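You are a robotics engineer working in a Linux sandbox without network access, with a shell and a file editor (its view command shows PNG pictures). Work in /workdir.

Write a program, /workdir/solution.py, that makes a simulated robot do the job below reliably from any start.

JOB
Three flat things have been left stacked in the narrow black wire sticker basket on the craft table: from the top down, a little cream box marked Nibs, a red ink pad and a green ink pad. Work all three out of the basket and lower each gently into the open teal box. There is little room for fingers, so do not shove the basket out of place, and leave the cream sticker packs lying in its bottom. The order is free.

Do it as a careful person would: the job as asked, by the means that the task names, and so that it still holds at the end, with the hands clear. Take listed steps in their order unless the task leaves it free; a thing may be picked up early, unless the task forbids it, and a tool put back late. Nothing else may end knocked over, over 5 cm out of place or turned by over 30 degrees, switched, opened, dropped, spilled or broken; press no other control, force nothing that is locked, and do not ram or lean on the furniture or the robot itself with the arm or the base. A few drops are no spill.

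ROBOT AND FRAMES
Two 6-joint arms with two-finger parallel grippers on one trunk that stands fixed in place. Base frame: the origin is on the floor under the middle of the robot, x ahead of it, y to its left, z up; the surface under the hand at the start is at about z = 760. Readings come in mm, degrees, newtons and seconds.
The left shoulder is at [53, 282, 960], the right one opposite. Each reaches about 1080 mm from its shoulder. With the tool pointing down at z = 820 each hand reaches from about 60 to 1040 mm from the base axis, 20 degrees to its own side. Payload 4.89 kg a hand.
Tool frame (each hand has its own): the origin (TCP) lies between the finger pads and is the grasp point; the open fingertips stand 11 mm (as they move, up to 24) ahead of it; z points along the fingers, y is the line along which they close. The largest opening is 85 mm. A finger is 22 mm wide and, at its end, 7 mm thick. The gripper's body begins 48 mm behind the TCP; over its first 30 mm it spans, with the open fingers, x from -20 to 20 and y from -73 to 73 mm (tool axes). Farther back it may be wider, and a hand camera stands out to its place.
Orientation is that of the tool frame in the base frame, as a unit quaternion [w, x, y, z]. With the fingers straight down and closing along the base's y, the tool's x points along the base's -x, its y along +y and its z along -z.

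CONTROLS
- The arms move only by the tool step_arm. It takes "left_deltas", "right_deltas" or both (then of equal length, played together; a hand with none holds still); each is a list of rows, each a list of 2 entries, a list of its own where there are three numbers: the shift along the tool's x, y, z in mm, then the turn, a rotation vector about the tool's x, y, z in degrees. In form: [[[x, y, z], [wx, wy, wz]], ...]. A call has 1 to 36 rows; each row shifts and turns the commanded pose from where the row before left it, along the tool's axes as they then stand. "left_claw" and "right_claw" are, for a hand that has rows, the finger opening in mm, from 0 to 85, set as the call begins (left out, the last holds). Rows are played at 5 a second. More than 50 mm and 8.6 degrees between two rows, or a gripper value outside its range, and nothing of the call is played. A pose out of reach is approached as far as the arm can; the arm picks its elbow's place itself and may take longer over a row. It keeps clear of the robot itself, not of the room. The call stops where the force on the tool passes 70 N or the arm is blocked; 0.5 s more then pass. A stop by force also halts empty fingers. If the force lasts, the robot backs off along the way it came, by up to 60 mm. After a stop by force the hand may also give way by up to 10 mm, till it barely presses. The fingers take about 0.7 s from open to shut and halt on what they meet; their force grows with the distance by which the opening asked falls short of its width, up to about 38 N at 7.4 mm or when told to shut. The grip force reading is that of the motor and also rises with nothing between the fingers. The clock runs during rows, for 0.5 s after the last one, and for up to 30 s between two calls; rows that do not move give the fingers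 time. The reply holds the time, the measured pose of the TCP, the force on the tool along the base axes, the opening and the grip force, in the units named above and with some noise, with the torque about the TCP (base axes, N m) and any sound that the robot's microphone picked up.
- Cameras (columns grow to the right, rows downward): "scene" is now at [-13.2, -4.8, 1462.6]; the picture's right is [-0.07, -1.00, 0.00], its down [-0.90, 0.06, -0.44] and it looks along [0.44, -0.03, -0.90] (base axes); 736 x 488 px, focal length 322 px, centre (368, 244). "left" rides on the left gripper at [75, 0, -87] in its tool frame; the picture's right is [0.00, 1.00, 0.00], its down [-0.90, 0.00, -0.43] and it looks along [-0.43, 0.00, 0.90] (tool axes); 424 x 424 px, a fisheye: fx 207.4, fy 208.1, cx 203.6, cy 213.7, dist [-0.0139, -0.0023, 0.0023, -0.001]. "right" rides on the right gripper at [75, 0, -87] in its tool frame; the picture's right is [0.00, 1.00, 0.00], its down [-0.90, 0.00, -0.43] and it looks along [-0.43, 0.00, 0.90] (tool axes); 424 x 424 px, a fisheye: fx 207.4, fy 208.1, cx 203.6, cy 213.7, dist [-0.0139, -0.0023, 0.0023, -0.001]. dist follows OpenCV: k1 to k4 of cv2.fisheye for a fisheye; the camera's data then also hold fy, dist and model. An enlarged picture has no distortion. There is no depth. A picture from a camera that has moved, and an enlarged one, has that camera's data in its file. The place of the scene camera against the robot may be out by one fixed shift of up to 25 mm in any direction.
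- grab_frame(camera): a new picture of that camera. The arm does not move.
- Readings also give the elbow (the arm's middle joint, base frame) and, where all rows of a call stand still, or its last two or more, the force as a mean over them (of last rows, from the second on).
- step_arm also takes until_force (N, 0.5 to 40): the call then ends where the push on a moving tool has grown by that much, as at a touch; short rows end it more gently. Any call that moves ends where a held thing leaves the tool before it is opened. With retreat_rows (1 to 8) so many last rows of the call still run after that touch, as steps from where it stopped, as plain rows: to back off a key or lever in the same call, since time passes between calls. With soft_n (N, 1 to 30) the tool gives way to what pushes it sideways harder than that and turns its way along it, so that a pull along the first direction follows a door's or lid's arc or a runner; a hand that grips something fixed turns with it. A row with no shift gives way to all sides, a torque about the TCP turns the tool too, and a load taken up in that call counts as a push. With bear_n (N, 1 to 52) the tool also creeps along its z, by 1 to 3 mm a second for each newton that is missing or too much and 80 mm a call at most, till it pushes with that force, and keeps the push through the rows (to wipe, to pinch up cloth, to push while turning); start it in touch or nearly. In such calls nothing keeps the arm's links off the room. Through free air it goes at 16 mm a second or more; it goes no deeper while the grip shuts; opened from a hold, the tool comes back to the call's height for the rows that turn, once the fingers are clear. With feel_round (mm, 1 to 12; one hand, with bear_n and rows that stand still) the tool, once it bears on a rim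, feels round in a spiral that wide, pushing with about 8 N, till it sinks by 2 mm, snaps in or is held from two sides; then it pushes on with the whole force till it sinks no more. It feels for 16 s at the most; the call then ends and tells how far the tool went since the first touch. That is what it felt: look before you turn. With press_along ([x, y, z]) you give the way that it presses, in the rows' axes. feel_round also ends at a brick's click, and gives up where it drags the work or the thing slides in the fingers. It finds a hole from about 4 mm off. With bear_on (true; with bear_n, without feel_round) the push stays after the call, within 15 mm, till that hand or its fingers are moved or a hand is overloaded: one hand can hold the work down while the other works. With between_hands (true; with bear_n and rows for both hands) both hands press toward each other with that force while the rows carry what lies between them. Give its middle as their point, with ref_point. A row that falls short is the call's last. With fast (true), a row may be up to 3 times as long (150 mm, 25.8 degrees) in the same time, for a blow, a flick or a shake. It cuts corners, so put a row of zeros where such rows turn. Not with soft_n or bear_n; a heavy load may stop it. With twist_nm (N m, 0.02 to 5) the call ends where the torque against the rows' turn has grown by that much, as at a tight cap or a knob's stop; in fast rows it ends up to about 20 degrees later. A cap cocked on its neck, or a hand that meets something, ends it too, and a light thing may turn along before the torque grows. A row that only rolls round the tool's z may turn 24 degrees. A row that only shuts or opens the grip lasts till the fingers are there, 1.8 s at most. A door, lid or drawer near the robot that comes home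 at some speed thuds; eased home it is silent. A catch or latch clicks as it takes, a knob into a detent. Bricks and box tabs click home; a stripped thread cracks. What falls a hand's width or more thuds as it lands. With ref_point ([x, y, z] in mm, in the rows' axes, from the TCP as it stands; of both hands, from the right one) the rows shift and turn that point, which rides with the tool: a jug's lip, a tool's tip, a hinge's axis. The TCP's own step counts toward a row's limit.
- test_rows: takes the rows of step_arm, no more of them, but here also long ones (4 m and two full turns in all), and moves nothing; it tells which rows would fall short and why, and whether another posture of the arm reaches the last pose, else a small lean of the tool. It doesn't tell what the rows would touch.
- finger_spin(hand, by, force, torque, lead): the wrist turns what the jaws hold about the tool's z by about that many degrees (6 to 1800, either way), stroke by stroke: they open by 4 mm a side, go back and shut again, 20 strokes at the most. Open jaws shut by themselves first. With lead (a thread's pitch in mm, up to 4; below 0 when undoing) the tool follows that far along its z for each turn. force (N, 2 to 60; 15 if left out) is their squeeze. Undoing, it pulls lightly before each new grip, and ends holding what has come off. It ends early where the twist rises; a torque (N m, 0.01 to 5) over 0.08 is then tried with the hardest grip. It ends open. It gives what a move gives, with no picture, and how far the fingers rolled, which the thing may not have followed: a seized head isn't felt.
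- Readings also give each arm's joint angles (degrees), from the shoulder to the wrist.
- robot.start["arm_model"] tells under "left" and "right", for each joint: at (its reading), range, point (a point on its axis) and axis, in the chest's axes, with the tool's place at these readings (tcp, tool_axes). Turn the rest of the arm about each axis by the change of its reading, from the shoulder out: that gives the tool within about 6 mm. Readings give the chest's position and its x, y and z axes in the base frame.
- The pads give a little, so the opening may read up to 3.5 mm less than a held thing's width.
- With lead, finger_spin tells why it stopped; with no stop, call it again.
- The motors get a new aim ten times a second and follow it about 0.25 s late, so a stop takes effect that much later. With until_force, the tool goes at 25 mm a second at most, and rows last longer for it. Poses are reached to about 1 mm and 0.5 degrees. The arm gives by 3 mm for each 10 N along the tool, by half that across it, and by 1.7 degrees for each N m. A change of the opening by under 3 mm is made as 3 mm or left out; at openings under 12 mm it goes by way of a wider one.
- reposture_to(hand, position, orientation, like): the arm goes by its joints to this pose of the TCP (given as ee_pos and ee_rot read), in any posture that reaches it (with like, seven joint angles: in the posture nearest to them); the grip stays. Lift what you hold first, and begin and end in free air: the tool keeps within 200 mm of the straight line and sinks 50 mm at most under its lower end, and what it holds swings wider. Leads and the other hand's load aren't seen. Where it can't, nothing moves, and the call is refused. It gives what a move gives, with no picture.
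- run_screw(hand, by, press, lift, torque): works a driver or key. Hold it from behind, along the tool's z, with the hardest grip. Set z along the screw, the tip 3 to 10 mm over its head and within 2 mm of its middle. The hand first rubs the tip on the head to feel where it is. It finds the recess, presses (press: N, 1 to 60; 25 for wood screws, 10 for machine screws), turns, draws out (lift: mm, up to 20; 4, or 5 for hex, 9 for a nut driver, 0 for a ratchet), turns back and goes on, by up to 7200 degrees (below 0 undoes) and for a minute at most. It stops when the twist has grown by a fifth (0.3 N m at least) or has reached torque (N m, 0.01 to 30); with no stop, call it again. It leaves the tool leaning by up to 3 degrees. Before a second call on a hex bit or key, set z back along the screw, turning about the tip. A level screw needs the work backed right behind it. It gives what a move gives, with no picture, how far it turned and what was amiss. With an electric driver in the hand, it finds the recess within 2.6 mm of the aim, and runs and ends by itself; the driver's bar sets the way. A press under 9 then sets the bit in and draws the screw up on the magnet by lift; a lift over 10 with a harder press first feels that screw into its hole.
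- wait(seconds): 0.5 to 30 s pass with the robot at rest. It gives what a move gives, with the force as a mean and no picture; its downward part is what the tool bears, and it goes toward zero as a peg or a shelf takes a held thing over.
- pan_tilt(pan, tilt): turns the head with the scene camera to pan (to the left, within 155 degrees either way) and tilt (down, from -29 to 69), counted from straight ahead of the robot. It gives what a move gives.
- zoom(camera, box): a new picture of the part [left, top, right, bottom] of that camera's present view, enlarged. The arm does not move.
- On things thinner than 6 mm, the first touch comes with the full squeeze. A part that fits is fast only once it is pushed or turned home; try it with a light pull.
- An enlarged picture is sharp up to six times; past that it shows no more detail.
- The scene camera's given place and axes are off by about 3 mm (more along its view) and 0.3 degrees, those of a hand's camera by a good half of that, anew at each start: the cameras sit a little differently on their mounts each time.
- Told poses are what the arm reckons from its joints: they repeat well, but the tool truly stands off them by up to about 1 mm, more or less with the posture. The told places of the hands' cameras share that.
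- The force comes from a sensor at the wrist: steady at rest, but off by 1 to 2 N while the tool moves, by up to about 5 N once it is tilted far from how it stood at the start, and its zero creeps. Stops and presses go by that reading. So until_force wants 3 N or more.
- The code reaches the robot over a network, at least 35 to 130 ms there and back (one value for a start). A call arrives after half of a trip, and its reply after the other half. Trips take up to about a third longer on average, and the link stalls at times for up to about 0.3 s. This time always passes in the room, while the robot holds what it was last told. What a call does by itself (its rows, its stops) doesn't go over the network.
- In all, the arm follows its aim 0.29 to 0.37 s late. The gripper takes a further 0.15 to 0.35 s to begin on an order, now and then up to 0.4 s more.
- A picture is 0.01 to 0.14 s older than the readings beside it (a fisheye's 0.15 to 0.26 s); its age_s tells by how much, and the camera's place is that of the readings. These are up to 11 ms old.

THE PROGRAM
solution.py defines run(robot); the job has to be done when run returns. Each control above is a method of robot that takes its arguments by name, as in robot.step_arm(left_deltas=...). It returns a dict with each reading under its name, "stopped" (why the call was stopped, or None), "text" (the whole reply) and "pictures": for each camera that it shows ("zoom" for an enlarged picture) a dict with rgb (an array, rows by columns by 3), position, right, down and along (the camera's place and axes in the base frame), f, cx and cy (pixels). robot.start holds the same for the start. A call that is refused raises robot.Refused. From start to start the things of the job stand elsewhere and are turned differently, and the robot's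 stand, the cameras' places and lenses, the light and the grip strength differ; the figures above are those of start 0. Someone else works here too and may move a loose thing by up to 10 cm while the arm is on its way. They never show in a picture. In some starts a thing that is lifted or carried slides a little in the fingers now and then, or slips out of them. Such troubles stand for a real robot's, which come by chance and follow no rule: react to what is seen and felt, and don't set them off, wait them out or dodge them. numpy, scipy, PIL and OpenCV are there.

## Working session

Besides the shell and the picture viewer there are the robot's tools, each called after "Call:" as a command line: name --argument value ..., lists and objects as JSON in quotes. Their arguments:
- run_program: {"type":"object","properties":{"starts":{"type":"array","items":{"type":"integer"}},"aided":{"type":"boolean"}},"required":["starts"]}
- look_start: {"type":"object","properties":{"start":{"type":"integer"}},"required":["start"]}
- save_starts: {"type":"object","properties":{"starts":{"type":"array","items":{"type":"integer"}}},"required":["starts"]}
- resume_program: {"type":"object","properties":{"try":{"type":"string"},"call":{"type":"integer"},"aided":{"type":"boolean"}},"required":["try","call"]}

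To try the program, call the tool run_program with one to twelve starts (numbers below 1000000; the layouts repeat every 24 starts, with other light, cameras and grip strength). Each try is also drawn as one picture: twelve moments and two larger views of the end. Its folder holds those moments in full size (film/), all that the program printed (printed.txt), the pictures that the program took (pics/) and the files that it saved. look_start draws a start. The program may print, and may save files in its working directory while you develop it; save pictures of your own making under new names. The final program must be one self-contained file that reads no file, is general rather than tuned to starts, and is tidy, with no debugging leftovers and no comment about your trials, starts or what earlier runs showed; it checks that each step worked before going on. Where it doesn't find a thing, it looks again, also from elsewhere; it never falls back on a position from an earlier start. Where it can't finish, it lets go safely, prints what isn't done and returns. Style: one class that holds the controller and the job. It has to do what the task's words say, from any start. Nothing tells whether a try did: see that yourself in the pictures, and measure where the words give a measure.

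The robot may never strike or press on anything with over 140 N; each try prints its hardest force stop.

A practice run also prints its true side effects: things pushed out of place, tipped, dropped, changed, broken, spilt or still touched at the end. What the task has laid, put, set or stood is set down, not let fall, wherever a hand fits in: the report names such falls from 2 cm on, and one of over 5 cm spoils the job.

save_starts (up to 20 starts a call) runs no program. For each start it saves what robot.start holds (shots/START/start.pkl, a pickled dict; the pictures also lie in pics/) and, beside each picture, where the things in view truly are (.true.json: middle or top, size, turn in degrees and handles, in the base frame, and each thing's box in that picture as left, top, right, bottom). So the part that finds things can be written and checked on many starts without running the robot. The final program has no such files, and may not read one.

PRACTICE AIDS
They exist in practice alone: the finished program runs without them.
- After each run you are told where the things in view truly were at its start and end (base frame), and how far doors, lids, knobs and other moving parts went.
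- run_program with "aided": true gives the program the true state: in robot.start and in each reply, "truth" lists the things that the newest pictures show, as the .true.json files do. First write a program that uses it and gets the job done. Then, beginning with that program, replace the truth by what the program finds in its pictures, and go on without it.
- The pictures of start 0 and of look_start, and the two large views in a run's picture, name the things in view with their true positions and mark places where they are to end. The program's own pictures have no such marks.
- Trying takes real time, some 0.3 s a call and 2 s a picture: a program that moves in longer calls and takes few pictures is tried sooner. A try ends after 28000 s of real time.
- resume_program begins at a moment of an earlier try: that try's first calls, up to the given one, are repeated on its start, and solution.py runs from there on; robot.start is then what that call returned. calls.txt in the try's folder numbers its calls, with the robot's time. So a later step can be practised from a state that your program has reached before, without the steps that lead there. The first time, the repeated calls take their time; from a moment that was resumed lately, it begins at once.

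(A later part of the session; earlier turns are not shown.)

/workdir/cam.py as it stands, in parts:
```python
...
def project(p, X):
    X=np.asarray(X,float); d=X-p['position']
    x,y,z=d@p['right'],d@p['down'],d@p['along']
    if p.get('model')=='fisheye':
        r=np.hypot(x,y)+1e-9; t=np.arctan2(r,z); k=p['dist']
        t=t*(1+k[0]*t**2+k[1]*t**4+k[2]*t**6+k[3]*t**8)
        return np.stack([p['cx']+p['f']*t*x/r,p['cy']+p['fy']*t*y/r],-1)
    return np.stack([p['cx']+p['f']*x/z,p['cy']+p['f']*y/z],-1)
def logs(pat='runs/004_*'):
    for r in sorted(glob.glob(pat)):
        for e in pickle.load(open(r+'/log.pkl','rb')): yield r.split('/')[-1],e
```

```bash
cd /workdir && cat dev.py && cat L.sh && cat vis.py | head -80 && ls runs
```

```text
# ---- development logging
import pickle, time as _time
TN={NIBS:'tin of nibs',RED:'red ink pad',GREEN:'green ink pad',BOX:'open gift box',BASKET:'wire basket'}
class Spy:
    def __init__(s, robot):
        s.r = robot; s.start = robot.start; s.Refused = robot.Refused; s.lines = []; s.pics = []; s.T = {}; s.t = 0; s.carry = []; s.dz = 0; s.note(robot.start)
    def note(s, rep):
        s.now = {t['name']: t for t in rep.get('truth') or []}
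        s.T.update(s.now)
    def __getattr__(s, k):
        f = getattr(s.r, k)
        def call(**a):
            rep = f(**a); s.note(rep)
            if 'left_ee_pos' in rep:
                s.t = rep['time_s']; s.rep = rep
                o = {x: (len(y) if x.endswith('deltas') else y) for x, y in a.items()}
                snd = [l for l in rep['text'].split('\n') if 'thud' in l or 'sound' in l]
                rel = ''
                if s.now:
                    p = np.array(rep['left_ee_pos']); c = [(np.linalg.norm(np.array(t['centre']) - p), n, t) for n, t in s.now.items() if n in TN.values() and 'box' not in n and 'basket' not in n and TN.get(getattr(s, 'name', 0)) == n]
                    if c and c[0][0] < 45 and rep['left_grip_force'] > 5:
                        t = c[0][2]; dz = t['centre'][2] - p[2]; rel = f" rel{np.round(np.array(t['centre']) - p, 1)} tilt{t['tilt']}"
                        if a.get('left_claw') == 0: s.carry.append(f"| {c[0][1][0]}"); s.dz = dz
                        elif s.dz - dz > 1.8: s.carry.append(f"slide{s.dz - dz:.0f}@{p[2]:.0f}"); s.dz = dz
                if 'left the tool' in (rep['stopped'] or ''): s.carry.append(f"LEFT@{np.round(rep['left_ee_pos'])}o{rep['left_opening']}")
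                if snd: s.carry.append('THUD')
                snd = str(snd or '') + rel
                s.lines.append(f"{s.t:6.1f} {k} {o} -> {rep['left_ee_pos']} F{rep['left_wrist_force']} o{rep['left_opening']} g{rep['left_grip_force']} {(rep['stopped'] or '')[:40]} {snd or ''}")
            else:
                s.pics.append(dict(pic=list(rep['pictures'].values())[0], T=dict(s.T), now=list(s.now), t=s.t)); s.lines.append(f'   pic {len(s.pics)-1}')
            return rep
        return call
def show(x):
    if isinstance(x, Block): return f"B{x.centre.round(1)} y{Unpacker.heading(x.axes[:,0]):.1f} t{np.degrees(np.arccos(min(1,abs(x.axes[2,2])))):.0f}"
    if isinstance(x, (tuple, list)): return '(' + ' '.join(show(y) for y in x) + ')'
    if isinstance(x, dict): return 'pic'
    if isinstance(x, (np.ndarray, float, np.floating)): return str(np.round(x, 2))
    return str(x)
def logged(name):
    f = getattr(Unpacker, name)
    def g(self, *a, **k):
        depth = self.__dict__.setdefault('_stack', []); depth.append(name); t0 = _time.process_time()
        if name == 'pick': self.robot.name = a[0]
        try: r = f(self, *a, **k)
        finally: depth.pop()
        if not (name == 'fit' and depth and depth[-1] in ('detect', 'explore')):
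            self.robot.lines.append(f"   {name} {a[1] if name in ('fit','detect','update') else show(a[:1])} = {show(r)} [{_time.process_time()-t0:.2f}s]")
        return r
    setattr(Unpacker, name, g)
for _n in ('fit', 'detect', 'update', 'locate', 'plan_grasp', 'feel_top', 'pick'):
    logged(_n)
def run(robot):
    spy = Spy(robot); job = Unpacker(spy)
    try: job.run()
    finally:
        print('t', spy.t, *spy.carry)
        open('lines.txt', 'w').write('\n'.join(spy.lines)); pickle.dump(spy.pics, open('pics.pkl', 'wb'))
#!/bin/bash
sed -e "s/step_arm //; s/left_//g; s/'//g; s/ \[[0-9.]*s\]//; s/stopped in row/row/; s/(left hand)://" runs/$1/lines.txt | cut -c1-190
from collections import namedtuple
import cv2
import numpy as np
from scipy.optimize import minimize
from scipy.spatial.transform import Rotation

Block = namedtuple("Block", "centre axes size")
NIBS, RED, GREEN, BOX, BASKET = "Nibs box", "red ink pad", "green ink pad", "teal box", "wire basket"
SIZE = {NIBS: (50, 70, 16), RED: (100, 72, 15), GREEN: (100, 72, 15), BOX: (170, 170, 80), BASKET: (192, 132, 70)}
HUE = {RED: (358, 14, 0.28), GREEN: (138, 24, 0.14), BOX: (186, 19, 0.22)}
LABEL = (
    " ...    .  ## .#+              ",
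    " +##   +#. ++ .#+              ",
    " +##+  +#.    .#+ ..     ..    ",
    " +###  +#. ## .##+##+  .####.  ",
    " +#.#+ +#. ## .##. +#. #+  ++  ",
    " +# +#.+#. ## .##  .#+ ##+.    ",
    " +#  #++#. ##  #+  .#+ .####+  ",
    " +#  .###. ##  ##  .#+    .##  ",
    " +#   ###. ##  ##. +#. #+  +#  ",
    " .+   .##. ##  ##+##+  +####.  ",
    "                  ..     ..    ",
    "                               ",
    "                               ",
    "                         . .   ",
    "   .+#..                 +.+   ",
    "     +  + + +++.+. +.+++ +.+   ",
    "     +  + +.+  +.+ +++.# +.+   ",
    "     +  + +.+  + ++.+... +.+   ",
    "     +  +.+.+  + ++ .+.+ +.+   ",
    "     .   .            .        ",
    "                               ",
    "                               ",
)

class V:
    @staticmethod
    def turn(yaw):
        return Rotation.from_euler("z", yaw, degrees=True).as_matrix()

    @staticmethod
    def project(pic, points):
        d = points - pic["position"]
        x, y, z = d @ pic["right"], d @ pic["down"], d @ pic["along"]
        if pic.get("model") == "fisheye":
            r = np.hypot(x, y) + 1e-9
            t = np.arctan2(r, z)
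            scale = t * np.polyval([*pic["dist"][::-1], 1], t * t) / r
        else:
            scale = 1 / np.maximum(z, 1e-3)
        return pic["cx"] + pic["f"] * x * scale, pic["cy"] + pic.get("fy", pic["f"]) * y * scale

    def sample(self, pic, image, points):
        u, v = (np.atleast_2d(c).astype(np.float32) for c in self.project(pic, points))
        return cv2.remap(image, u, v, cv2.INTER_LINEAR)

    @staticmethod
    def evidence(pic, name):
        if name not in pic:
            rgb = pic["rgb"].astype(np.float32)
            top, low = rgb.max(2), rgb.min(2)
            if name in HUE:
                white = rgb[(top > np.percentile(top, 75)) & (top < 252) & (low > 0.8 * top)]
                if len(white) > 100:
                    rgb *= white.mean() / np.median(white, axis=0)
                hue, sat, val = cv2.split(cv2.cvtColor(cv2.GaussianBlur(rgb, (0, 0), 0.6), cv2.COLOR_RGB2HSV))
                mid, spread, least = HUE[name]
                found = (np.abs((hue - mid + 180) % 360 - 180) < spread) & (sat > least) & (sat * val > 9)
                pic[name] = found.astype(np.float32)
            else:
                paper = cv2.morphologyEx(top, cv2.MORPH_CLOSE, np.ones((15, 15), np.uint8))
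                pic[name] = (paper - top) / (paper + 20)
        return pic[name]

    @staticmethod
    def probe(name, block, eye, gap):
        half = np.asarray(block.size) / 2
        if name == NIBS:
            ink = np.array([[" .+#".index(c) for c in row] for row in LABEL], np.float32)
            ink = cv2.GaussianBlur(ink, (0, 0), gap / 4)
002_start0
003_start0
004_start1
004_start10
004_start11
004_start2
004_start24
004_start3
004_start4
004_start5
004_start6
004_start7
004_start8
004_start9
005_start0
005_start1
005_start11
005_start3
006_start0
006_start1
006_start11
006_start3
007_start2
008_start2
009_start26
009_start28
009_start29
009_start30
009_start31
009_start35
010_start0
010_start1
010_start11
010_start28
010_start3
010_start31
011_start1
012_start1
013_start0
013_start10
013_start11
013_start2
013_start25
013_start3
013_start4
013_start5
013_start6
013_start7
013_start8
013_start9
014_start1
014_start3
```

View /workdir/start0/pics/000_scene.png

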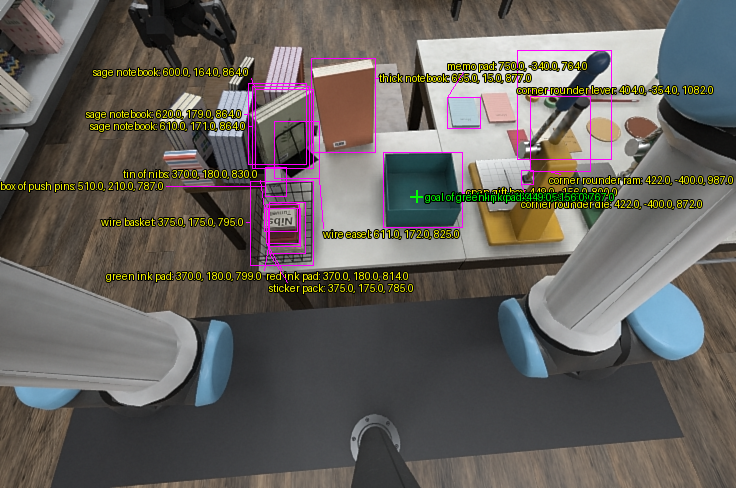

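```bash
cd /workdir && ./L.sh 013_start11 | head -120; cat cam.py mont.py; ls runs/013_start11 runs/013_start11/film; nproc
```

```text
   2.9 {right_deltas: 11} -> [615.1, 282.7, 1060.3] F[0.4, 0.1, -0.3] o85.2 g0.0  
   3.9 {deltas: 1} -> [614.5, 282.6, 1099.8] F[0.5, 0.0, 0.1] o85.2 g0.1  
   pic 0
   detect teal box = B[424.2 -96.4 800. ] y82.6 t0
   7.0 {deltas: 11, claw: 85.0} -> [423.3, -97.3, 1100.0] F[0.3, 0.6, 0.7] o85.2 g0.0  
   pic 1
   detect teal box = B[ 405.2 -111.3  800. ] y82.3 t0
   detect wire basket = B[387.6 137.9 794.5] y-0.1 t0
   9.4 {deltas: 6, claw: 85.0} -> [386.9, 137.8, 1100.0] F[-0.2, -0.2, -0.2] o85.2 g0.0  
   pic 2
   detect wire basket = B[372.3 125.1 794.5] y0.1 t0
  12.7 {deltas: 12, claw: 85.0} -> [371.3, 124.6, 929.5] F[-0.6, -0.2, 0.4] o85.2 g0.1  
   pic 3
   detect wire basket = B[373.9 122.7 794.5] y0.5 t0
   fit wire basket = (0.4 B[374.1 121.9 797.1] y0.4 t0)
  18.5 {deltas: 24, claw: 85.0} -> [373.5, 121.7, 929.8] F[-0.2, 0.0, 0.8] o85.2 g0.0  
   pic 4
   detect wire basket = B[378.4 123.4 794.5] y-0.2 t0
   fit wire basket = (0.43 B[376.5 126.7 798.3] y-0.2 t0)
  21.8 {deltas: 12, claw: 85.0} -> [405.5, 123.8, 929.9] F[-0.2, 0.3, 0.2] o85.2 g0.1  
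   pic 5
   detect Nibs box = B[370.7 129.1 831.5] y-0.0 t0
  23.3 {deltas: 2, claw: 85.0} -> [369.9, 128.7, 899.7] F[0.1, 0.1, 0.2] o85.2 g0.1  
   pic 6
   fit Nibs box = (0.92 B[370.8 129.2 828.2] y-0.1 t0)
   fit wire basket = (0.39 B[373.7 124.1 798.3] y0.1 t0)
   update wire basket = True
   locate (Nibs box) = B[370.8 129.2 828.2] y-0.1 t0
   plan_grasp (Nibs box) = ([370.84 129.16 835.03] -0.14 70.0 80.0 5.0)
  25.1 {deltas: 1, claw: 20.0} -> [370.2, 128.8, 899.7] F[0.2, 0.1, 0.2] o20.4 g0.0  
  26.0 {deltas: 1} -> [370.3, 128.7, 874.5] F[0.0, -0.3, 0.2] o20.4 g0.1  
  27.9 {deltas: 9, until_force: 3} -> [370.7, 128.4, 861.6] F[0.3, -0.7, 1.5] o20.4 g0.3 row 7  the force  
  28.8 {deltas: 1} -> [370.5, 128.5, 869.2] F[0.2, 0.1, -0.4] o20.4 g0.1  
   feel_top (B[370.8 129.2 828.2] y-0.1 t0) = B[370.8 129.2 829.2] y-0.1 t0
  31.4 {deltas: 3, claw: 80.0} -> [370.5, 128.6, 869.3] F[-0.3, -0.3, -0.3] o80.4 g0.1  
   pic 7
   fit Nibs box = (0.95 B[370.8 129.4 832.3] y-0.5 t0)
  32.4 {deltas: 1} -> [370.6, 129.9, 869.0] F[-0.3, -0.4, -0.4] o80.4 g0.0  
  34.5 {deltas: 7, until_force: 5} -> [370.6, 129.8, 836.2] F[0.2, -0.3, 0.4] o80.4 g0.1  
  37.0 {deltas: 3, claw: 0.0} -> [370.6, 129.8, 836.5] F[0.2, -0.6, 0.5] o70.0 g32.1   rel[-0.6  0.2 -6.5] tilt0
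   pick (Nibs box) = ([370.84 129.16 836.03] -0.14 70.0 80.0 5.0)
  39.3 {deltas: 8} -> [404.3, -110.9, 871.9] F[-0.2, -0.2, 0.0] o70.0 g31.6   rel[-0.3 -0.1 -6.9] tilt0
   pic 8
   fit teal box = (0.68 B[ 410.5 -111.6  800. ] y82.3 t0)
   update teal box = True
  40.3 {deltas: 1} -> [410.3, -111.6, 872.2] F[0.4, 0.1, -0.2] o70.0 g31.7   rel[-0.3  0.6 -6.2] tilt0
   pic 9
   fit teal box = (0.63 B[ 411.3 -109.8  800. ] y82.4 t0)
   update teal box = True
  41.5 {deltas: 2} -> [411.0, -109.2, 800.3] F[-0.4, 0.0, 0.5] o70.0 g31.8   rel[ 0.   0.2 -6.3] tilt0
  43.4 {deltas: 14, until_force: 3.5} -> [411.1, -109.4, 780.3] F[-0.7, 0.7, 2.5] o70.0 g31.4 row 7  the force   rel[-0.1  0.4 -6.3] tilt0
  45.2 {deltas: 3, claw: 79.0} -> [411.1, -109.4, 780.3] F[-0.1, 0.1, 0.5] o78.9 g0.0  
  46.7 {deltas: 4} -> [410.9, -109.1, 929.7] F[0.0, 0.0, -0.2] o78.9 g0.0  
  48.3 {deltas: 1, claw: 85.0} -> [440.6, -109.0, 930.4] F[-0.3, -0.1, -0.2] o84.8 g0.1  
   pic 10
   detect Nibs box = B[ 411.1 -110.1  773.1] y-8.1 t0
  49.8 {deltas: 2, claw: 85.0} -> [410.7, -109.6, 899.7] F[0.5, 0.2, 0.3] o84.8 g0.0  
   pic 11
   fit Nibs box = (0.95 B[ 411.1 -110.1  773.3] y-8.2 t0)
   fit teal box = (0.78 B[ 410.5 -110.1  800. ] y82.2 t0)
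   update teal box = True
   locate (Nibs box) = B[ 411.1 -110.1  773.3] y-8.2 t0
  51.0 {deltas: 1} -> [410.9, -109.5, 930.0] F[-0.1, -0.3, 0.0] o84.8 g0.1  
  53.0 {deltas: 6, claw: 85.0} -> [402.9, 124.6, 929.4] F[0.1, -0.9, 0.1] o84.8 g0.0  
   pic 12
   detect red ink pad = B[369.2 131.8 817.4] y0.1 t0
  54.3 {deltas: 2, claw: 85.0} -> [368.7, 131.9, 900.0] F[0.4, -0.8, 0.4] o84.8 g0.1  
   pic 13
   fit red ink pad = (0.54 B[369.6 129.8 814.9] y-0.1 t0)
   fit wire basket = (0.37 B[374.7 124.1 798.3] y0.1 t0)
   update wire basket = True
   locate (red ink pad) = B[369.6 129.8 814.9] y-0.1 t0
   plan_grasp (red ink pad) = ([369.64 129.79 822.22] -0.06 72.0 82.0 5.0)
  56.1 {deltas: 1, claw: 20.0} -> [369.3, 129.9, 899.7] F[0.5, -0.5, 0.3] o19.6 g0.0  
  57.0 {deltas: 1} -> [370.0, 129.7, 860.7] F[-0.2, -0.4, 0.4] o19.6 g0.0  
  59.1 {deltas: 9, until_force: 3} -> [369.5, 129.7, 845.6] F[0.1, 0.1, 1.9] o19.6 g0.1 row 8  the force  
  60.0 {deltas: 1} -> [368.8, 129.8, 853.4] F[0.2, -0.1, -0.3] o19.6 g0.0  
   feel_top (B[369.6 129.8 814.9] y-0.1 t0) = B[369.6 129.8 813.7] y-0.1 t0
  62.4 {deltas: 3, claw: 82.0} -> [368.9, 129.8, 853.4] F[0.2, -0.3, -0.5] o81.9 g0.0  
   pic 14
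   fit red ink pad = (0.87 B[370.8 129.2 814.7] y-0.1 t0)
  63.4 {deltas: 1} -> [368.9, 129.8, 853.4] F[0.1, -0.1, -0.5] o81.9 g0.1  
  65.6 {deltas: 7, until_force: 5} -> [369.2, 129.8, 821.4] F[-0.3, -0.2, 0.4] o81.9 g0.1  
  67.4 {deltas: 3, claw: 0.0} -> [369.2, 129.7, 821.6] F[-0.1, -0.2, 0.6] o72.1 g31.3   rel[ 0.8  0.3 -7.6] tilt0
   pick (red ink pad) = ([369.64 129.79 821.02] -0.06 72.0 82.0 5.0)
  69.8 {deltas: 9} -> [400.0, -52.2, 871.3] F[-0.6, 0.4, 0.0] o18.0 g1.5 row 8  the held t 
  71.3 wait {seconds: 1} -> [400.0, -52.1, 871.3] F[-0.6, 0.1, 0.0] o0.0 g23.7  
  72.5 {deltas: 2} -> [400.0, -51.9, 929.9] F[-0.1, 0.0, -0.1] o0.0 g23.8  
  74.1 {deltas: 1, claw: 85.0} -> [430.2, -52.0, 929.5] F[-0.1, -0.3, 0.3] o85.2 g0.1  
   pic 15
   detect red ink pad = None
  75.4 {deltas: 2, claw: 85.0} -> [422.6, 6.4, 980.4] F[0.4, 0.3, 0.0] o85.2 g0.0  
   pic 16
   detect red ink pad = B[355.6 149.7 570.5] y88.6 t0
  77.3 {deltas: 5, claw: 85.0} -> [354.9, 149.4, 901.0] F[-0.3, -0.8, 0.1] o85.2 g0.1  
   pic 17
   fit red ink pad = (0.0 B[355.4 150.  569.6] y88.4 t0)
  78.4 {deltas: 1} -> [354.5, 149.3, 930.8] F[-0.4, 0.2, -0.3] o85.2 g0.0  
  79.5 {deltas: 2, claw: 85.0} -> [404.4, 123.3, 980.8] F[-0.2, -0.1, 0.0] o85.2 g0.0  
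   pic 18
   detect red ink pad = B[387.   66.7 806.6] y1.0 t0
  81.1 {deltas: 3, claw: 85.0} -> [386.5, 66.5, 900.4] F[0.2, 0.2, 0.2] o85.2 g0.0  
   pic 19
   fit red ink pad = (0.35 B[386.8  66.8 806.9] y1.2 t0)
  82.2 {deltas: 1} -> [386.5, 66.6, 930.4] F[0.2, -0.2, -0.3] o85.2 g0.0  
  83.9 {deltas: 5, claw: 85.0} -> [441.3, -110.5, 979.3] F[-0.2, 0.2, -0.1] o85.2 g0.1  
   pic 20
   detect red ink pad = None
  85.8 {deltas: 5, claw: 85.0} -> [422.5, 6.2, 1099.6] F[-0.2, -0.5, -0.4] o85.2 g0.1  
   pic 21
   detect red ink pad = B[376.9 102.7 683.9] y1.3 t0
  88.1 {deltas: 6, claw: 85.0} -> [376.4, 102.0, 900.6] F[-0.2, 0.1, 0.2] o85.2 g0.1  
   pic 22
   fit red ink pad = (0.0 B[377.2 102.4 686.3] y1.1 t0)
   locate (red ink pad) = None
  89.1 {deltas: 1} -> [377.0, 102.1, 931.3] F[-0.2, -0.3, 0.1] o85.2 g0.0  
  90.0 {deltas: 1, claw: 85.0} -> [404.3, 123.7, 931.1] F[0.0, -0.4, -0.3] o85.2 g0.0  
   pic 23
   detect green ink pad = B[372.2 141.8 800. ] y1.2 t0
  91.4 {deltas: 2, claw: 85.0} -> [372.1, 141.1, 901.0] F[0.2, -0.3, 0.3] o85.2 g0.0  
import numpy as np, cv2, pickle, glob
def project(p, X):
    X=np.asarray(X,float); d=X-p['position']
    x,y,z=d@p['right'],d@p['down'],d@p['along']
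    if p.get('model')=='fisheye':
        r=np.hypot(x,y)+1e-9; t=np.arctan2(r,z); k=p['dist']
        t=t*(1+k[0]*t**2+k[1]*t**4+k[2]*t**6+k[3]*t**8)
        return np.stack([p['cx']+p['f']*t*x/r,p['cy']+p['fy']*t*y/r],-1)
    return np.stack([p['cx']+p['f']*x/z,p['cy']+p['f']*y/z],-1)
def logs(pat='runs/004_*'):
    for r in sorted(glob.glob(pat)):
        for e in pickle.load(open(r+'/log.pkl','rb')): yield r.split('/')[-1],e
import sys
from PIL import Image, ImageDraw
def mont(files, out, cols=4, size=424):
    ims=[Image.open(f).convert('RGB') for f in files]
    w=size; h=int(size*ims[0].height/ims[0].width)
    W=Image.new('RGB',(w*cols,h*((len(ims)+cols-1)//cols)))
    for i,(im,f) in enumerate(zip(ims,files)):
        s=min(w/im.width,h/im.height); im=im.resize((int(im.width*s),int(im.height*s)),Image.LANCZOS)
        ImageDraw.Draw(im).text((2,2),f.split('/')[-1][:-4],fill=(255,255,0))
        W.paste(im,(w*(i%cols),h*(i//cols)))
    W.save(out)
if __name__=='__main__':
    mont(sys.argv[4:],sys.argv[1],int(sys.argv[2]),int(sys.argv[3]))
runs/013_start11:
calls.txt
film
film.png
lines.txt
pics
pics.pkl
printed.txt
solution.py

runs/013_start11/film:
00_0s.png
01_9s.png
02_25s.png
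03_37s.png
04_50s.png
05_62s.png
06_70s.png
07_81s.png
08_94s.png
09_106s.png
10_119s.png
11_129s.png
2
```

```bash
cd /workdir && cat > v1.py <<'EOF'
import numpy as np, pickle, cv2
from cam import logs
from PIL import Image, ImageDraw
ims=[]
for r,e in logs('runs/009_*'):
    if 'drop' in e['tag']:
        T={t['name']:t for t in e['truth']} if isinstance(e.get('truth'),list) else e.get('T')
        if e['tag'].endswith(('A','B0')) or 1:
            print(r,e['tag'],list(e.keys()) if not ims else '', e['pic']['position'].round() if 'pic' in e else '')
            ims.append(1)
        if len(ims)>8: break
for r,e in logs('runs/009_*'):
    print(e.get('truth',e.get('T'))); break
EOF
python v1.py | cut -c1-1500; cat aided_drop.py | head -80
```

```text
009_start26 dropA0 ['tag', 'pic', 'T', 'seen', 'pose', 'opening'] [ 369.  123. 1048.]
009_start26 dropB0  [ 351.   52. 1048.]
009_start26 dropA1  [ 376.   98. 1048.]
009_start26 dropB1  [ 356.   27. 1048.]
009_start26 dropA2  [ 403.    2. 1048.]
009_start26 dropB2  [ 385.  -68. 1048.]
009_start28 dropA0  [ 351.   26. 1048.]
009_start28 dropB0  [ 331.  -44. 1047.]
009_start28 dropA1  [ 352.    6. 1047.]
{'tin of nibs': {'name': 'tin of nibs', 'centre': [394.0, 94.0, 866.0], 'size': [70.0, 50.0, 16.0], 'yaw': 87.0, 'tilt': 0, 'foot_top_z': [858.0, 874.0]}, 'open gift box': {'name': 'open gift box', 'centre': [459.0, -132.0, 800.0], 'size': [170.0, 170.0, 80.0], 'yaw': 170.0, 'tilt': 0, 'foot_top_z': [760.0, 840.0]}, 'red ink pad': {'name': 'red ink pad', 'centre': [370.0, 180.0, 814.0], 'size': [100.0, 72.0, 15.0], 'yaw': -180.0, 'tilt': 0, 'foot_top_z': [807.0, 822.0]}, 'green ink pad': {'name': 'green ink pad', 'centre': [370.0, 180.0, 799.0], 'size': [100.0, 72.0, 15.0], 'yaw': -180.0, 'tilt': 0, 'foot_top_z': [792.0,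 807.0]}, 'corner rounder lever': {'name': 'corner rounder lever', 'centre': [404.0, -354.0, 1082.0], 'handles': [[398.0, -354.0, 1125.0]], 'moves': 'turns', 'axis': [0.0, 1.0, 0.0], 'pivot': [422.0, -400.0, 957.0], 'now': -0.0, 'shut_open': [0.0, 82.0]}, 'corner rounder ram': {'name': 'corner rounder ram', 'centre': [422.0, -400.0, 987.0], 'moves': 'slides', 'axis': [0.0, 0.0, -1.0], 'now': -0.0, 'shut_open': [0.0, 70.0]}, 'sage notebook': {'name': 'sage notebook', 'centre': [620.0, 179.0, 864.0], 'size': [150.0, 12.0, 205.0], 'yaw': 128.0, 'tilt': 14, 'foot_top_z': [763.0, 965.0]}, 'thick notebook': {'name': 'thick notebook', 'centre': [655.0, 15.0, 877.0], 'size': [140.0, 35.0, 235.0], 'yaw': 100.0, 'tilt': 0, 'foot_top_z': [760.0, 995.0]}, 'corner rounder die': {'name': 'corner rounder die', 'centre': [422.0, -400.0, 872.0], 'moves': 'slides', 'axis': [0.0
import numpy as np, pickle
from scipy.spatial.transform import Rotation as Rot
NAMES=['tin of nibs','red ink pad','green ink pad','open gift box','wire basket']
def down(yaw):
    return Rot.from_euler('z', yaw, degrees=True).as_matrix() @ np.diag([-1.,1,-1])

class Job:
    def __init__(s, robot):
        s.r = robot; s.last = robot.start; s.T = {}; s.note(robot.start); s.log=[]; s.lines=[]
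    def say(s,*a): s.lines.append(' '.join(str(x) for x in a))
    def note(s, rep):
        if 'left_ee_rot' in rep: s.last = rep
        tr = rep.get('truth')
        if tr:
            if isinstance(tr, dict): tr = tr.get('things', tr)
            for t in tr: s.T[t['name']] = t
        return rep
    def pose(s, h='left'):
        q = s.last[h+'_ee_rot']
        return np.array(s.last[h+'_ee_pos'], float), Rot.from_quat([q[1],q[2],q[3],q[0]]).as_matrix()
    def go(s, p, R, h='left', step=35, claw=None, **kw):
        p0, R0 = s.pose(h); p = np.array(p, float)
        rv = Rot.from_matrix(R0.T @ R).as_rotvec()
        n = int(max(1, np.ceil(np.linalg.norm(p-p0)/step), np.ceil(np.degrees(np.linalg.norm(rv))/7)))
        rows=[]; Rc=R0
        for i in range(n):
            rows.append([(Rc.T@(p-p0)/n).tolist(), np.degrees(rv/n).tolist()])
            Rc = Rc @ Rot.from_rotvec(rv/n).as_matrix()
        a = {h+'_deltas': rows}
        if claw is not None: a[h+'_claw']=claw
        rep = s.note(s.r.step_arm(**a, **kw))
        s.say('go', h, np.round(p,1), '->', rep[h+'_ee_pos'], 'F', rep[h+'_wrist_force'], 'o', rep[h+'_opening'], (rep['stopped'] or '')[:70], 't', rep['time_s'], [l for l in rep['text'].split('\n') if 'sound' in l or 'hear' in l or 'micro' in l])
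        return rep
    def claw(s, w):
        rep = s.note(s.r.step_arm(left_deltas=[[[0,0,0],[0,0,0]]]*3, left_claw=w))
        s.say('claw', w, rep['left_ee_pos'], 'F', rep['left_wrist_force'], rep['left_ft_torque'], 'o', rep['left_opening'], rep['left_grip_force'], rep['stopped'])
    def pic(s, tag, cam='left'):
        rep = s.note(s.r.grab_frame(camera=cam))
        s.log.append(dict(tag=tag,pic=rep['pictures'][cam],T=dict(s.T),seen=[t['name'] for t in rep['truth']] if isinstance(rep['truth'],list) else rep['truth'],pose=s.pose(),opening=s.last['left_opening']))
        s.say('   pic',tag,[(n[:3],s.T[n]['centre'],s.T[n]['yaw'],s.T[n]['tilt']) for n in NAMES if n in s.T])
    def rel(s,name,tag):
        rep=s.last; tr=rep.get('truth') or []
        t=[t for t in tr if t['name']==name]
        p,R=s.pose()
        s.lines.append(f"   REL {tag} t={rep['time_s']} tcp={np.round(p)} "+(f"{np.round(R.T@(np.array(t[0]['centre'])-p),1)} yaw {t[0]['yaw']} tilt {t[0]['tilt']}" if t else 'none')+f" o={rep['left_opening']} {rep['left_grip_force']} {(rep['stopped'] or '')[:60]}")
    def track(s,name,p1,R1,n,tag):
        p0,R0=s.pose()
        for k in range(1,n+1):
            s.go(p0+(np.array(p1)-p0)*k/n,R1,step=30); s.lines.pop(); s.rel(name,tag)
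            if s.last['left_opening']<65: return False
        return True
    def run(s):
        p,R = s.pose('right'); rng=np.random.default_rng(int(abs(p[0]*10)))
        s.go([p[0],p[1],1250], R, 'right'); s.go([650,-450,1250], R, 'right')
        c=np.array(s.T['tin of nibs']['centre']); bc=np.array(s.T['open gift box']['centre']); yaw=(s.T['open gift box']['yaw']+45)%90-45
        for i,(name,w,top) in enumerate([('tin of nibs',70,837.5),('red ink pad',72,821.4),('green ink pad',72,806.6)]):
            s.go([c[0],c[1],885], down(0), claw=82)
            s.go([c[0],c[1],top-14.5+15.8], down(0), until_force=5, step=10); s.claw(0); s.go([c[0],c[1],875], down(0))
            d=np.linalg.norm((bc-c)[:2]); f=rng.uniform(65,d-75)/d if i else rng.uniform(68,90)/d
            q=c+(bc-c)*f
            s.go([q[0],q[1],875],down(yaw*f)); s.note(s.r.step_arm(left_deltas=[[[0,-8,0],[0,0,0]]]*3, left_claw=w+4))
            s.go([q[0]+50,q[1]+30,960], down(0), claw=85); s.pic('dropA%d'%i)
            s.go([q[0]+30,q[1]-40,960], down(0), claw=85); s.pic('dropB%d'%i)
        pickle.dump(s.log,open('log.pkl','wb')); open('lines.txt','w').write('\n'.join(s.lines))
def run(robot):
    Job(robot).run()
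```

```bash
cd /workdir && cat > v1.py <<'EOF'
import numpy as np, pickle, cv2
from cam import logs, project
from PIL import Image, ImageDraw
ims=[]
for r,e in logs('runs/009_*'):
    if e['tag'] in('dropA0','dropB0'):
        t=e['T']['tin of nibs']; uv=project(e['pic'],np.array(t['centre']))
        im=Image.fromarray(e['pic']['rgb']).crop((int(uv[0])-70,int(uv[1])-70,int(uv[0])+70,int(uv[1])+70)).resize((280,280),Image.BICUBIC)
        ImageDraw.Draw(im).text((2,2),f"{r[9:]} z{t['centre'][2]} t{t['tilt']} y{t['yaw']}",fill=(255,0,0)); ims.append(im)
W=Image.new('RGB',(280*4,280*3))
for i,im in enumerate(ims): W.paste(im,(280*(i%4),280*(i//4)))
W.save('m.png')
EOF
python v1.py
```

```text
(no output)
```

View /workdir/m.png

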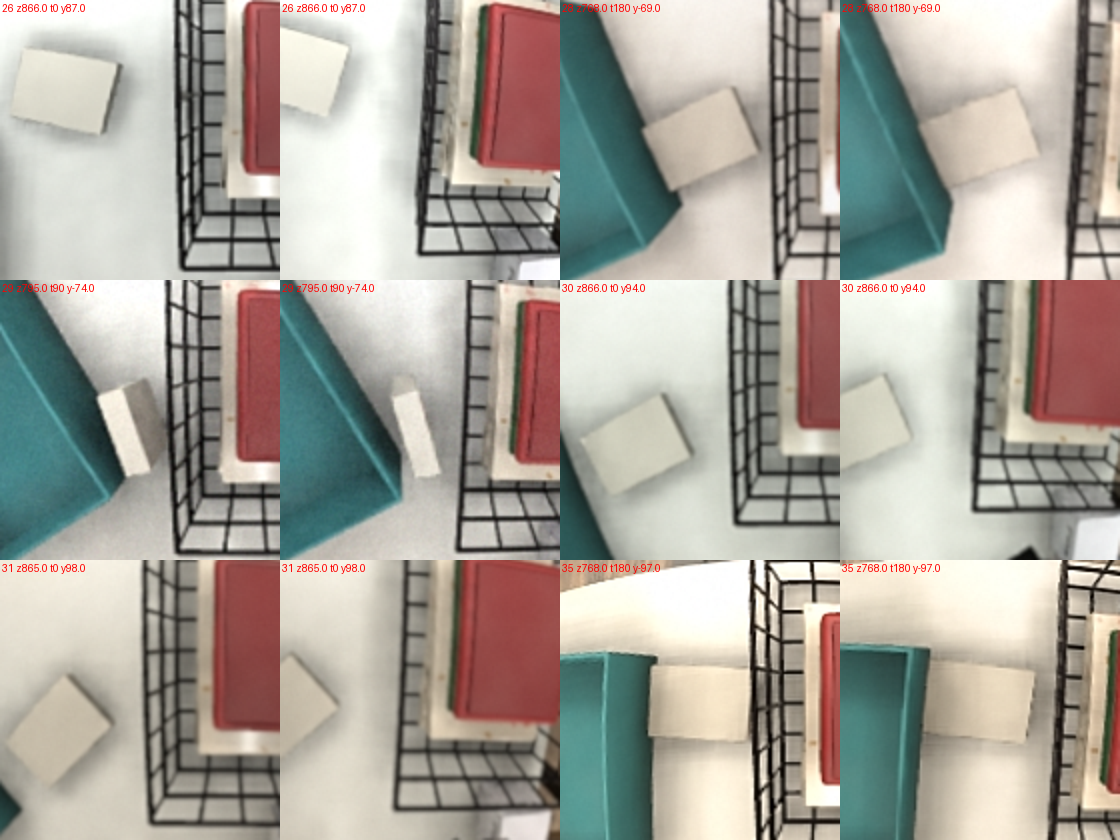

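```bash
cd /workdir && cat > v2.py <<'EOF'
import numpy as np, pickle, cv2
from cam import logs, project
from PIL import Image, ImageDraw
def cream(rgb):
    rgb=cv2.GaussianBlur(rgb.astype(np.float32),(0,0),0.8)+4
    high,low=rgb.max(2),rgb.min(2)
    L=np.log(rgb)
    white=(high>np.percentile(high,75))&(high<256)&(low>0.8*high)
    L-=np.median(L[white],axis=0)
    y=(L[...,0]+L[...,1])/2-L[...,2]; r=L[...,0]-L[...,1]
    return y,r,L.mean(2)
ims=[]
for r,e in logs('runs/009_*'):
    if e['tag'] in('dropA0',):
        t=[f for rr,f in logs('runs/'+r) if f['tag']=='dropA1'][0]['T']['tin of nibs']; uv=project(e['pic'],np.array(t['centre']))
        y,rr,l=cream(e['pic']['rgb']); u,v=uv.astype(int)
        print(r,t['centre'],t['tilt'],y[v-3:v+4,u-3:u+4].mean().round(3),rr[v-3:v+4,u-3:u+4].mean().round(3),l[v-3:v+4,u-3:u+4].mean().round(3), e['pic']['rgb'][v,u])
        ims.append(Image.fromarray(e['pic']['rgb']).resize((300,300)))
        ims.append(Image.fromarray(np.clip(128+y*1000,0,255).astype(np.uint8)).resize((300,300)))
W=Image.new('RGB',(300*4,300*3))
for i,im in enumerate(ims): W.paste(im,(300*(i%4),300*(i//4)))
W.save('m.png')
EOF
python v2.py
```

```text
009_start26 [365.0, 25.0, 768.0] 180 0.037 0.016 0.032 [225 224 209]
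009_start28 [392.0, -45.0, 768.0] 180 0.045 0.021 -0.084 [209 194 178]
009_start29 [348.0, 33.0, 795.0] 90 0.055 0.042 -0.433 [135 126 118]
009_start30 [404.0, -34.0, 768.0] 180 0.046 0.019 -0.091 [196 195 178]
009_start31 [343.0, 62.0, 865.0] 0 0.007 0.0 -0.411 [180 176 165]
009_start35 [372.0, 16.0, 768.0] 180 0.044 0.021 0.021 [240 222 194]
```

View /workdir/m.png

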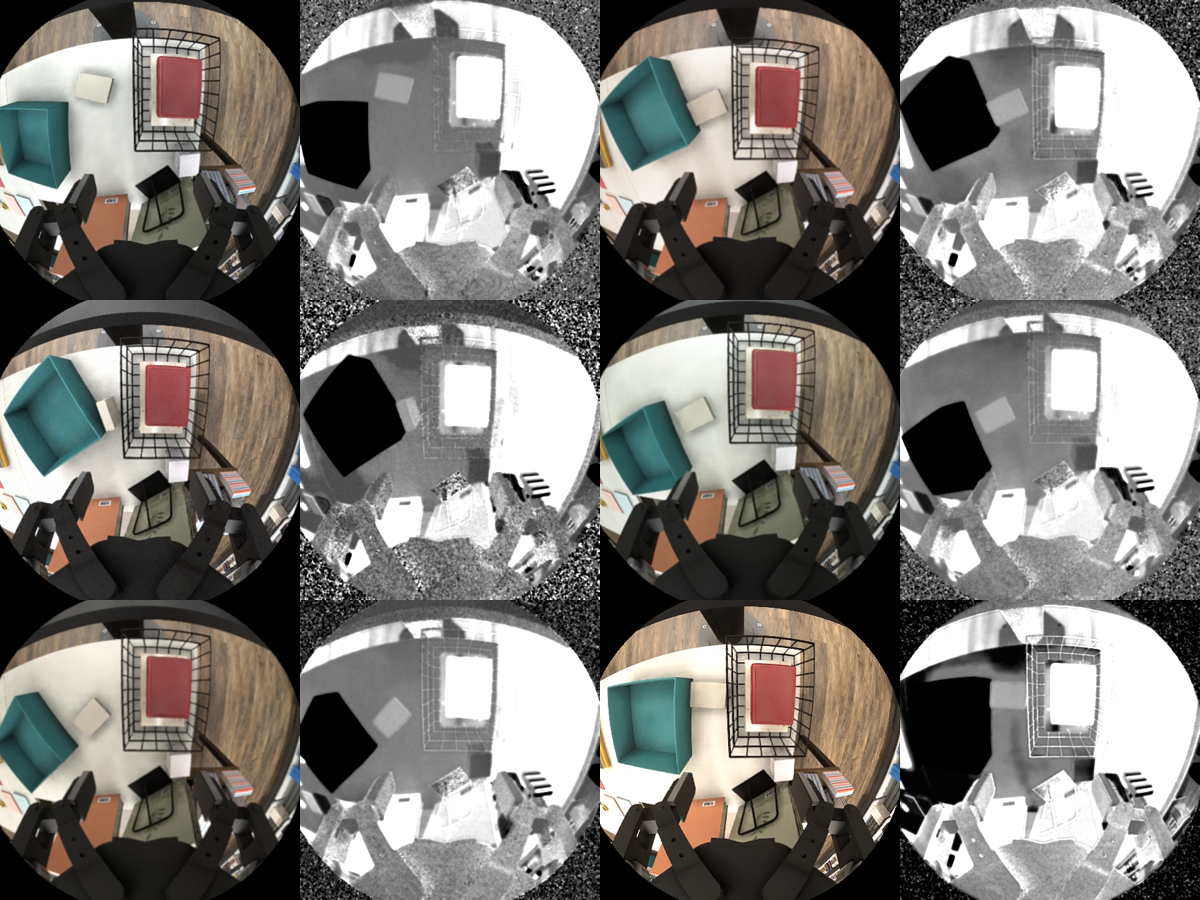

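```bash
cd /workdir && cat > v3.py <<'EOF'
import numpy as np, pickle, json, glob
from cam import logs, project
exec(open('v2.py').read().split('ims=[]')[0])
for s in range(12):
    T={}
    for f in glob.glob(f'shots/{s}/pics/*.true.json'):
        d=json.load(open(f)); d=d['things'] if isinstance(d,dict) else d
        for t in d: T[(t['name'],tuple(t['centre']))]=t
    b=[t for t in T.values() if t['name']=='wire basket'][0]; x=[t for t in T.values() if t['name']=='open gift box'][0]
    pts=[]
    for t in T.values():
        if 'size' in t and t['foot_top_z'][1]>850:
            a=np.radians(t['yaw']); R=np.array([[np.cos(a),-np.sin(a)],[np.sin(a),np.cos(a)]])
            g=np.array([[i,j] for i in np.linspace(-.5,.5,9) for j in (-.5,.5)])*t['size'][:2]@R.T+t['centre'][:2]
            pts+= [(*p,t['name'][:9]) for p in g]
    P=np.array([p[:2] for p in pts]); 
    def near(c):
        d=P-c[:2]; i=np.linalg.norm(d,axis=1).argmin(); return d[i].round(),pts[i][2]
    lev=[t for t in T.values() if t['name']=='corner rounder lever']
    print(s,b['centre'][:2],x['centre'][:2],'near basket',*near(np.array(b['centre'])),'near box',*near(np.array(x['centre'])),'lever',(np.array(lev[0]['handles'][0])-x['centre'])[:2] if lev else '')
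for r,e in logs('runs/004_start[1-6]'):
    if e['tag']=='lookA0':
        y,rr,l=cream(e['pic']['rgb']); b=np.array(e['T']['wire basket']['centre'])
        out=[]
        for d in ((55,-20,-3),(57,10,-3),(0,-36,-3),(15,32,42),(-25,-20,42)):
            u,v=project(e['pic'],b+d).astype(int); out.append((round(float(y[v,u]),3),round(float(rr[v,u]),3),round(float(l[v,u]),2)))
        print(r,out)
EOF
python v3.py; grep -h "detect\|update" runs/013_start3/lines.txt | cut -c1-100 | head -20
```

```text
0 [375.0, 175.0] [449.0, -156.0] near basket [163.   2.] wire ease near box [201.  99.] thick not lever [ -51. -198.]
1 [375.0, 125.0] [422.0, -86.0] near basket [163.   2.] wire ease near box [219.  31.] thick not lever [ -24. -318.]
2 [375.0, 175.0] [459.0, -132.0] near basket [162.   2.] wire ease near box [  84. -176.] corner ro lever [ -61. -222.]
3 [325.0, 125.0] [412.0, -163.0] near basket [162.   2.] wire ease near box [188.  56.] thick not lever [ -64. -241.]
   detect teal box = B[ 402.4 -145.3  800. ] y-0.3 t0 [0.11s]
   detect teal box = B[ 412.9 -166.7  800. ] y0.3 t0 [0.08s]
   detect wire basket = B[315.  141.3 794.5] y-0.2 t0 [0.21s]
   detect wire basket = B[326.9 125.9 794.5] y0.1 t0 [0.14s]
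   detect wire basket = B[328.4 127.6 794.5] y0.2 t0 [0.15s]
   detect wire basket = B[325.2 124.6 794.5] y-0.2 t0 [0.12s]
   detect Nibs box = B[321.1 131.5 829.4] y-0.2 t0 [0.31s]
   update wire basket = True [0.02s]
   update teal box = True [0.03s]
   detect Nibs box = B[ 414.9 -162.2  771. ] y-0.2 t0 [0.32s]
   update teal box = True [0.03s]
   detect red ink pad = B[320.3 132.7 814.9] y0.1 t0 [0.13s]
   update wire basket = True [0.02s]
   update teal box = True [0.03s]
   detect red ink pad = B[ 414.5 -163.   789.3] y0.5 t0 [0.12s]
   update teal box = True [0.03s]
   detect green ink pad = B[320.6 134.1 797.4] y0.4 t0 [0.13s]
   update wire basket = True [0.02s]
   detect green ink pad = B[321.5 132.8 796.7] y-0.6 t0 [0.12s]
   update wire basket = True [0.02s]Traceback (most recent call last):
  File "/workdir/v3.py", line 9, in <module>
    b=[t for t in T.values() if t['name']=='wire basket'][0]; x=[t for t in T.values() if t['name']=='open gift box'][0]
      ~~~~~~~~~~~~~~~~~~~~~~~~~~~~~~~~~~~~~~~~~~~~~~~~~~~^^^
IndexError: list index out of range
```

```bash
cd /workdir && sed -i "s/^    b=\[t for t in T.values() if t\['name'\]=='wire basket'\]\[0\];/    if not any(t['name']=='wire basket' for t in T.values()): continue\n&/" v3.py && python v3.py | tail -n +5
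```

```text
6 [325.0, 125.0] [452.0, -147.0] near basket [163.   2.] wire ease near box [148.  40.] thick not lever [-104. -257.]
7 [325.0, 125.0] [422.0, -175.0] near basket [163.   2.] wire ease near box [178.  68.] thick not lever [ -74. -229.]
9 [325.0, 125.0] [403.0, -189.0] near basket [163.   2.] wire ease near box [197.  82.] thick not lever [ -55. -215.]
10 [325.0, 125.0] [402.0, -86.0] near basket [163.   2.] wire ease near box [189.  31.] thick not lever [ -54. -318.]
11 [375.0, 125.0] [410.0, -109.0] near basket [163.   2.] wire ease near box [234.  36.] thick not lever [ -12. -295.]
004_start1 [(0.127, 0.272, -0.33), (0.079, 0.084, -0.12), (0.046, 0.016, -0.64), (0.037, 0.011, 0.07), (0.028, 0.01, 0.08)]
004_start2 [(0.112, 0.153, -0.29), (0.066, 0.049, -0.34), (0.072, 0.047, -0.22), (0.036, 0.012, -0.01), (0.038, 0.008, -0.45)]
004_start3 [(0.164, 0.294, -0.39), (0.086, 0.11, -0.18), (0.085, 0.048, -0.2), (0.01, -0.019, 0.11), (0.004, 0.002, -0.04)]
004_start4 [(0.056, 0.058, 0.02), (0.064, 0.043, -0.1), (0.089, 0.046, -0.26), (0.032, 0.008, 0.05), (0.031, 0.014, -0.33)]
004_start5 [(0.084, 0.117, -0.09), (0.054, 0.047, -0.04), (0.068, 0.038, -0.18), (0.029, 0.006, 0.12), (-0.014, -0.001, -0.41)]
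004_start6 [(0.058, 0.042, -0.05), (0.062, 0.035, -0.24), (0.069, 0.046, -0.31), (0.035, 0.003, -0.08), (-0.011, 0.022, -0.93)]
```

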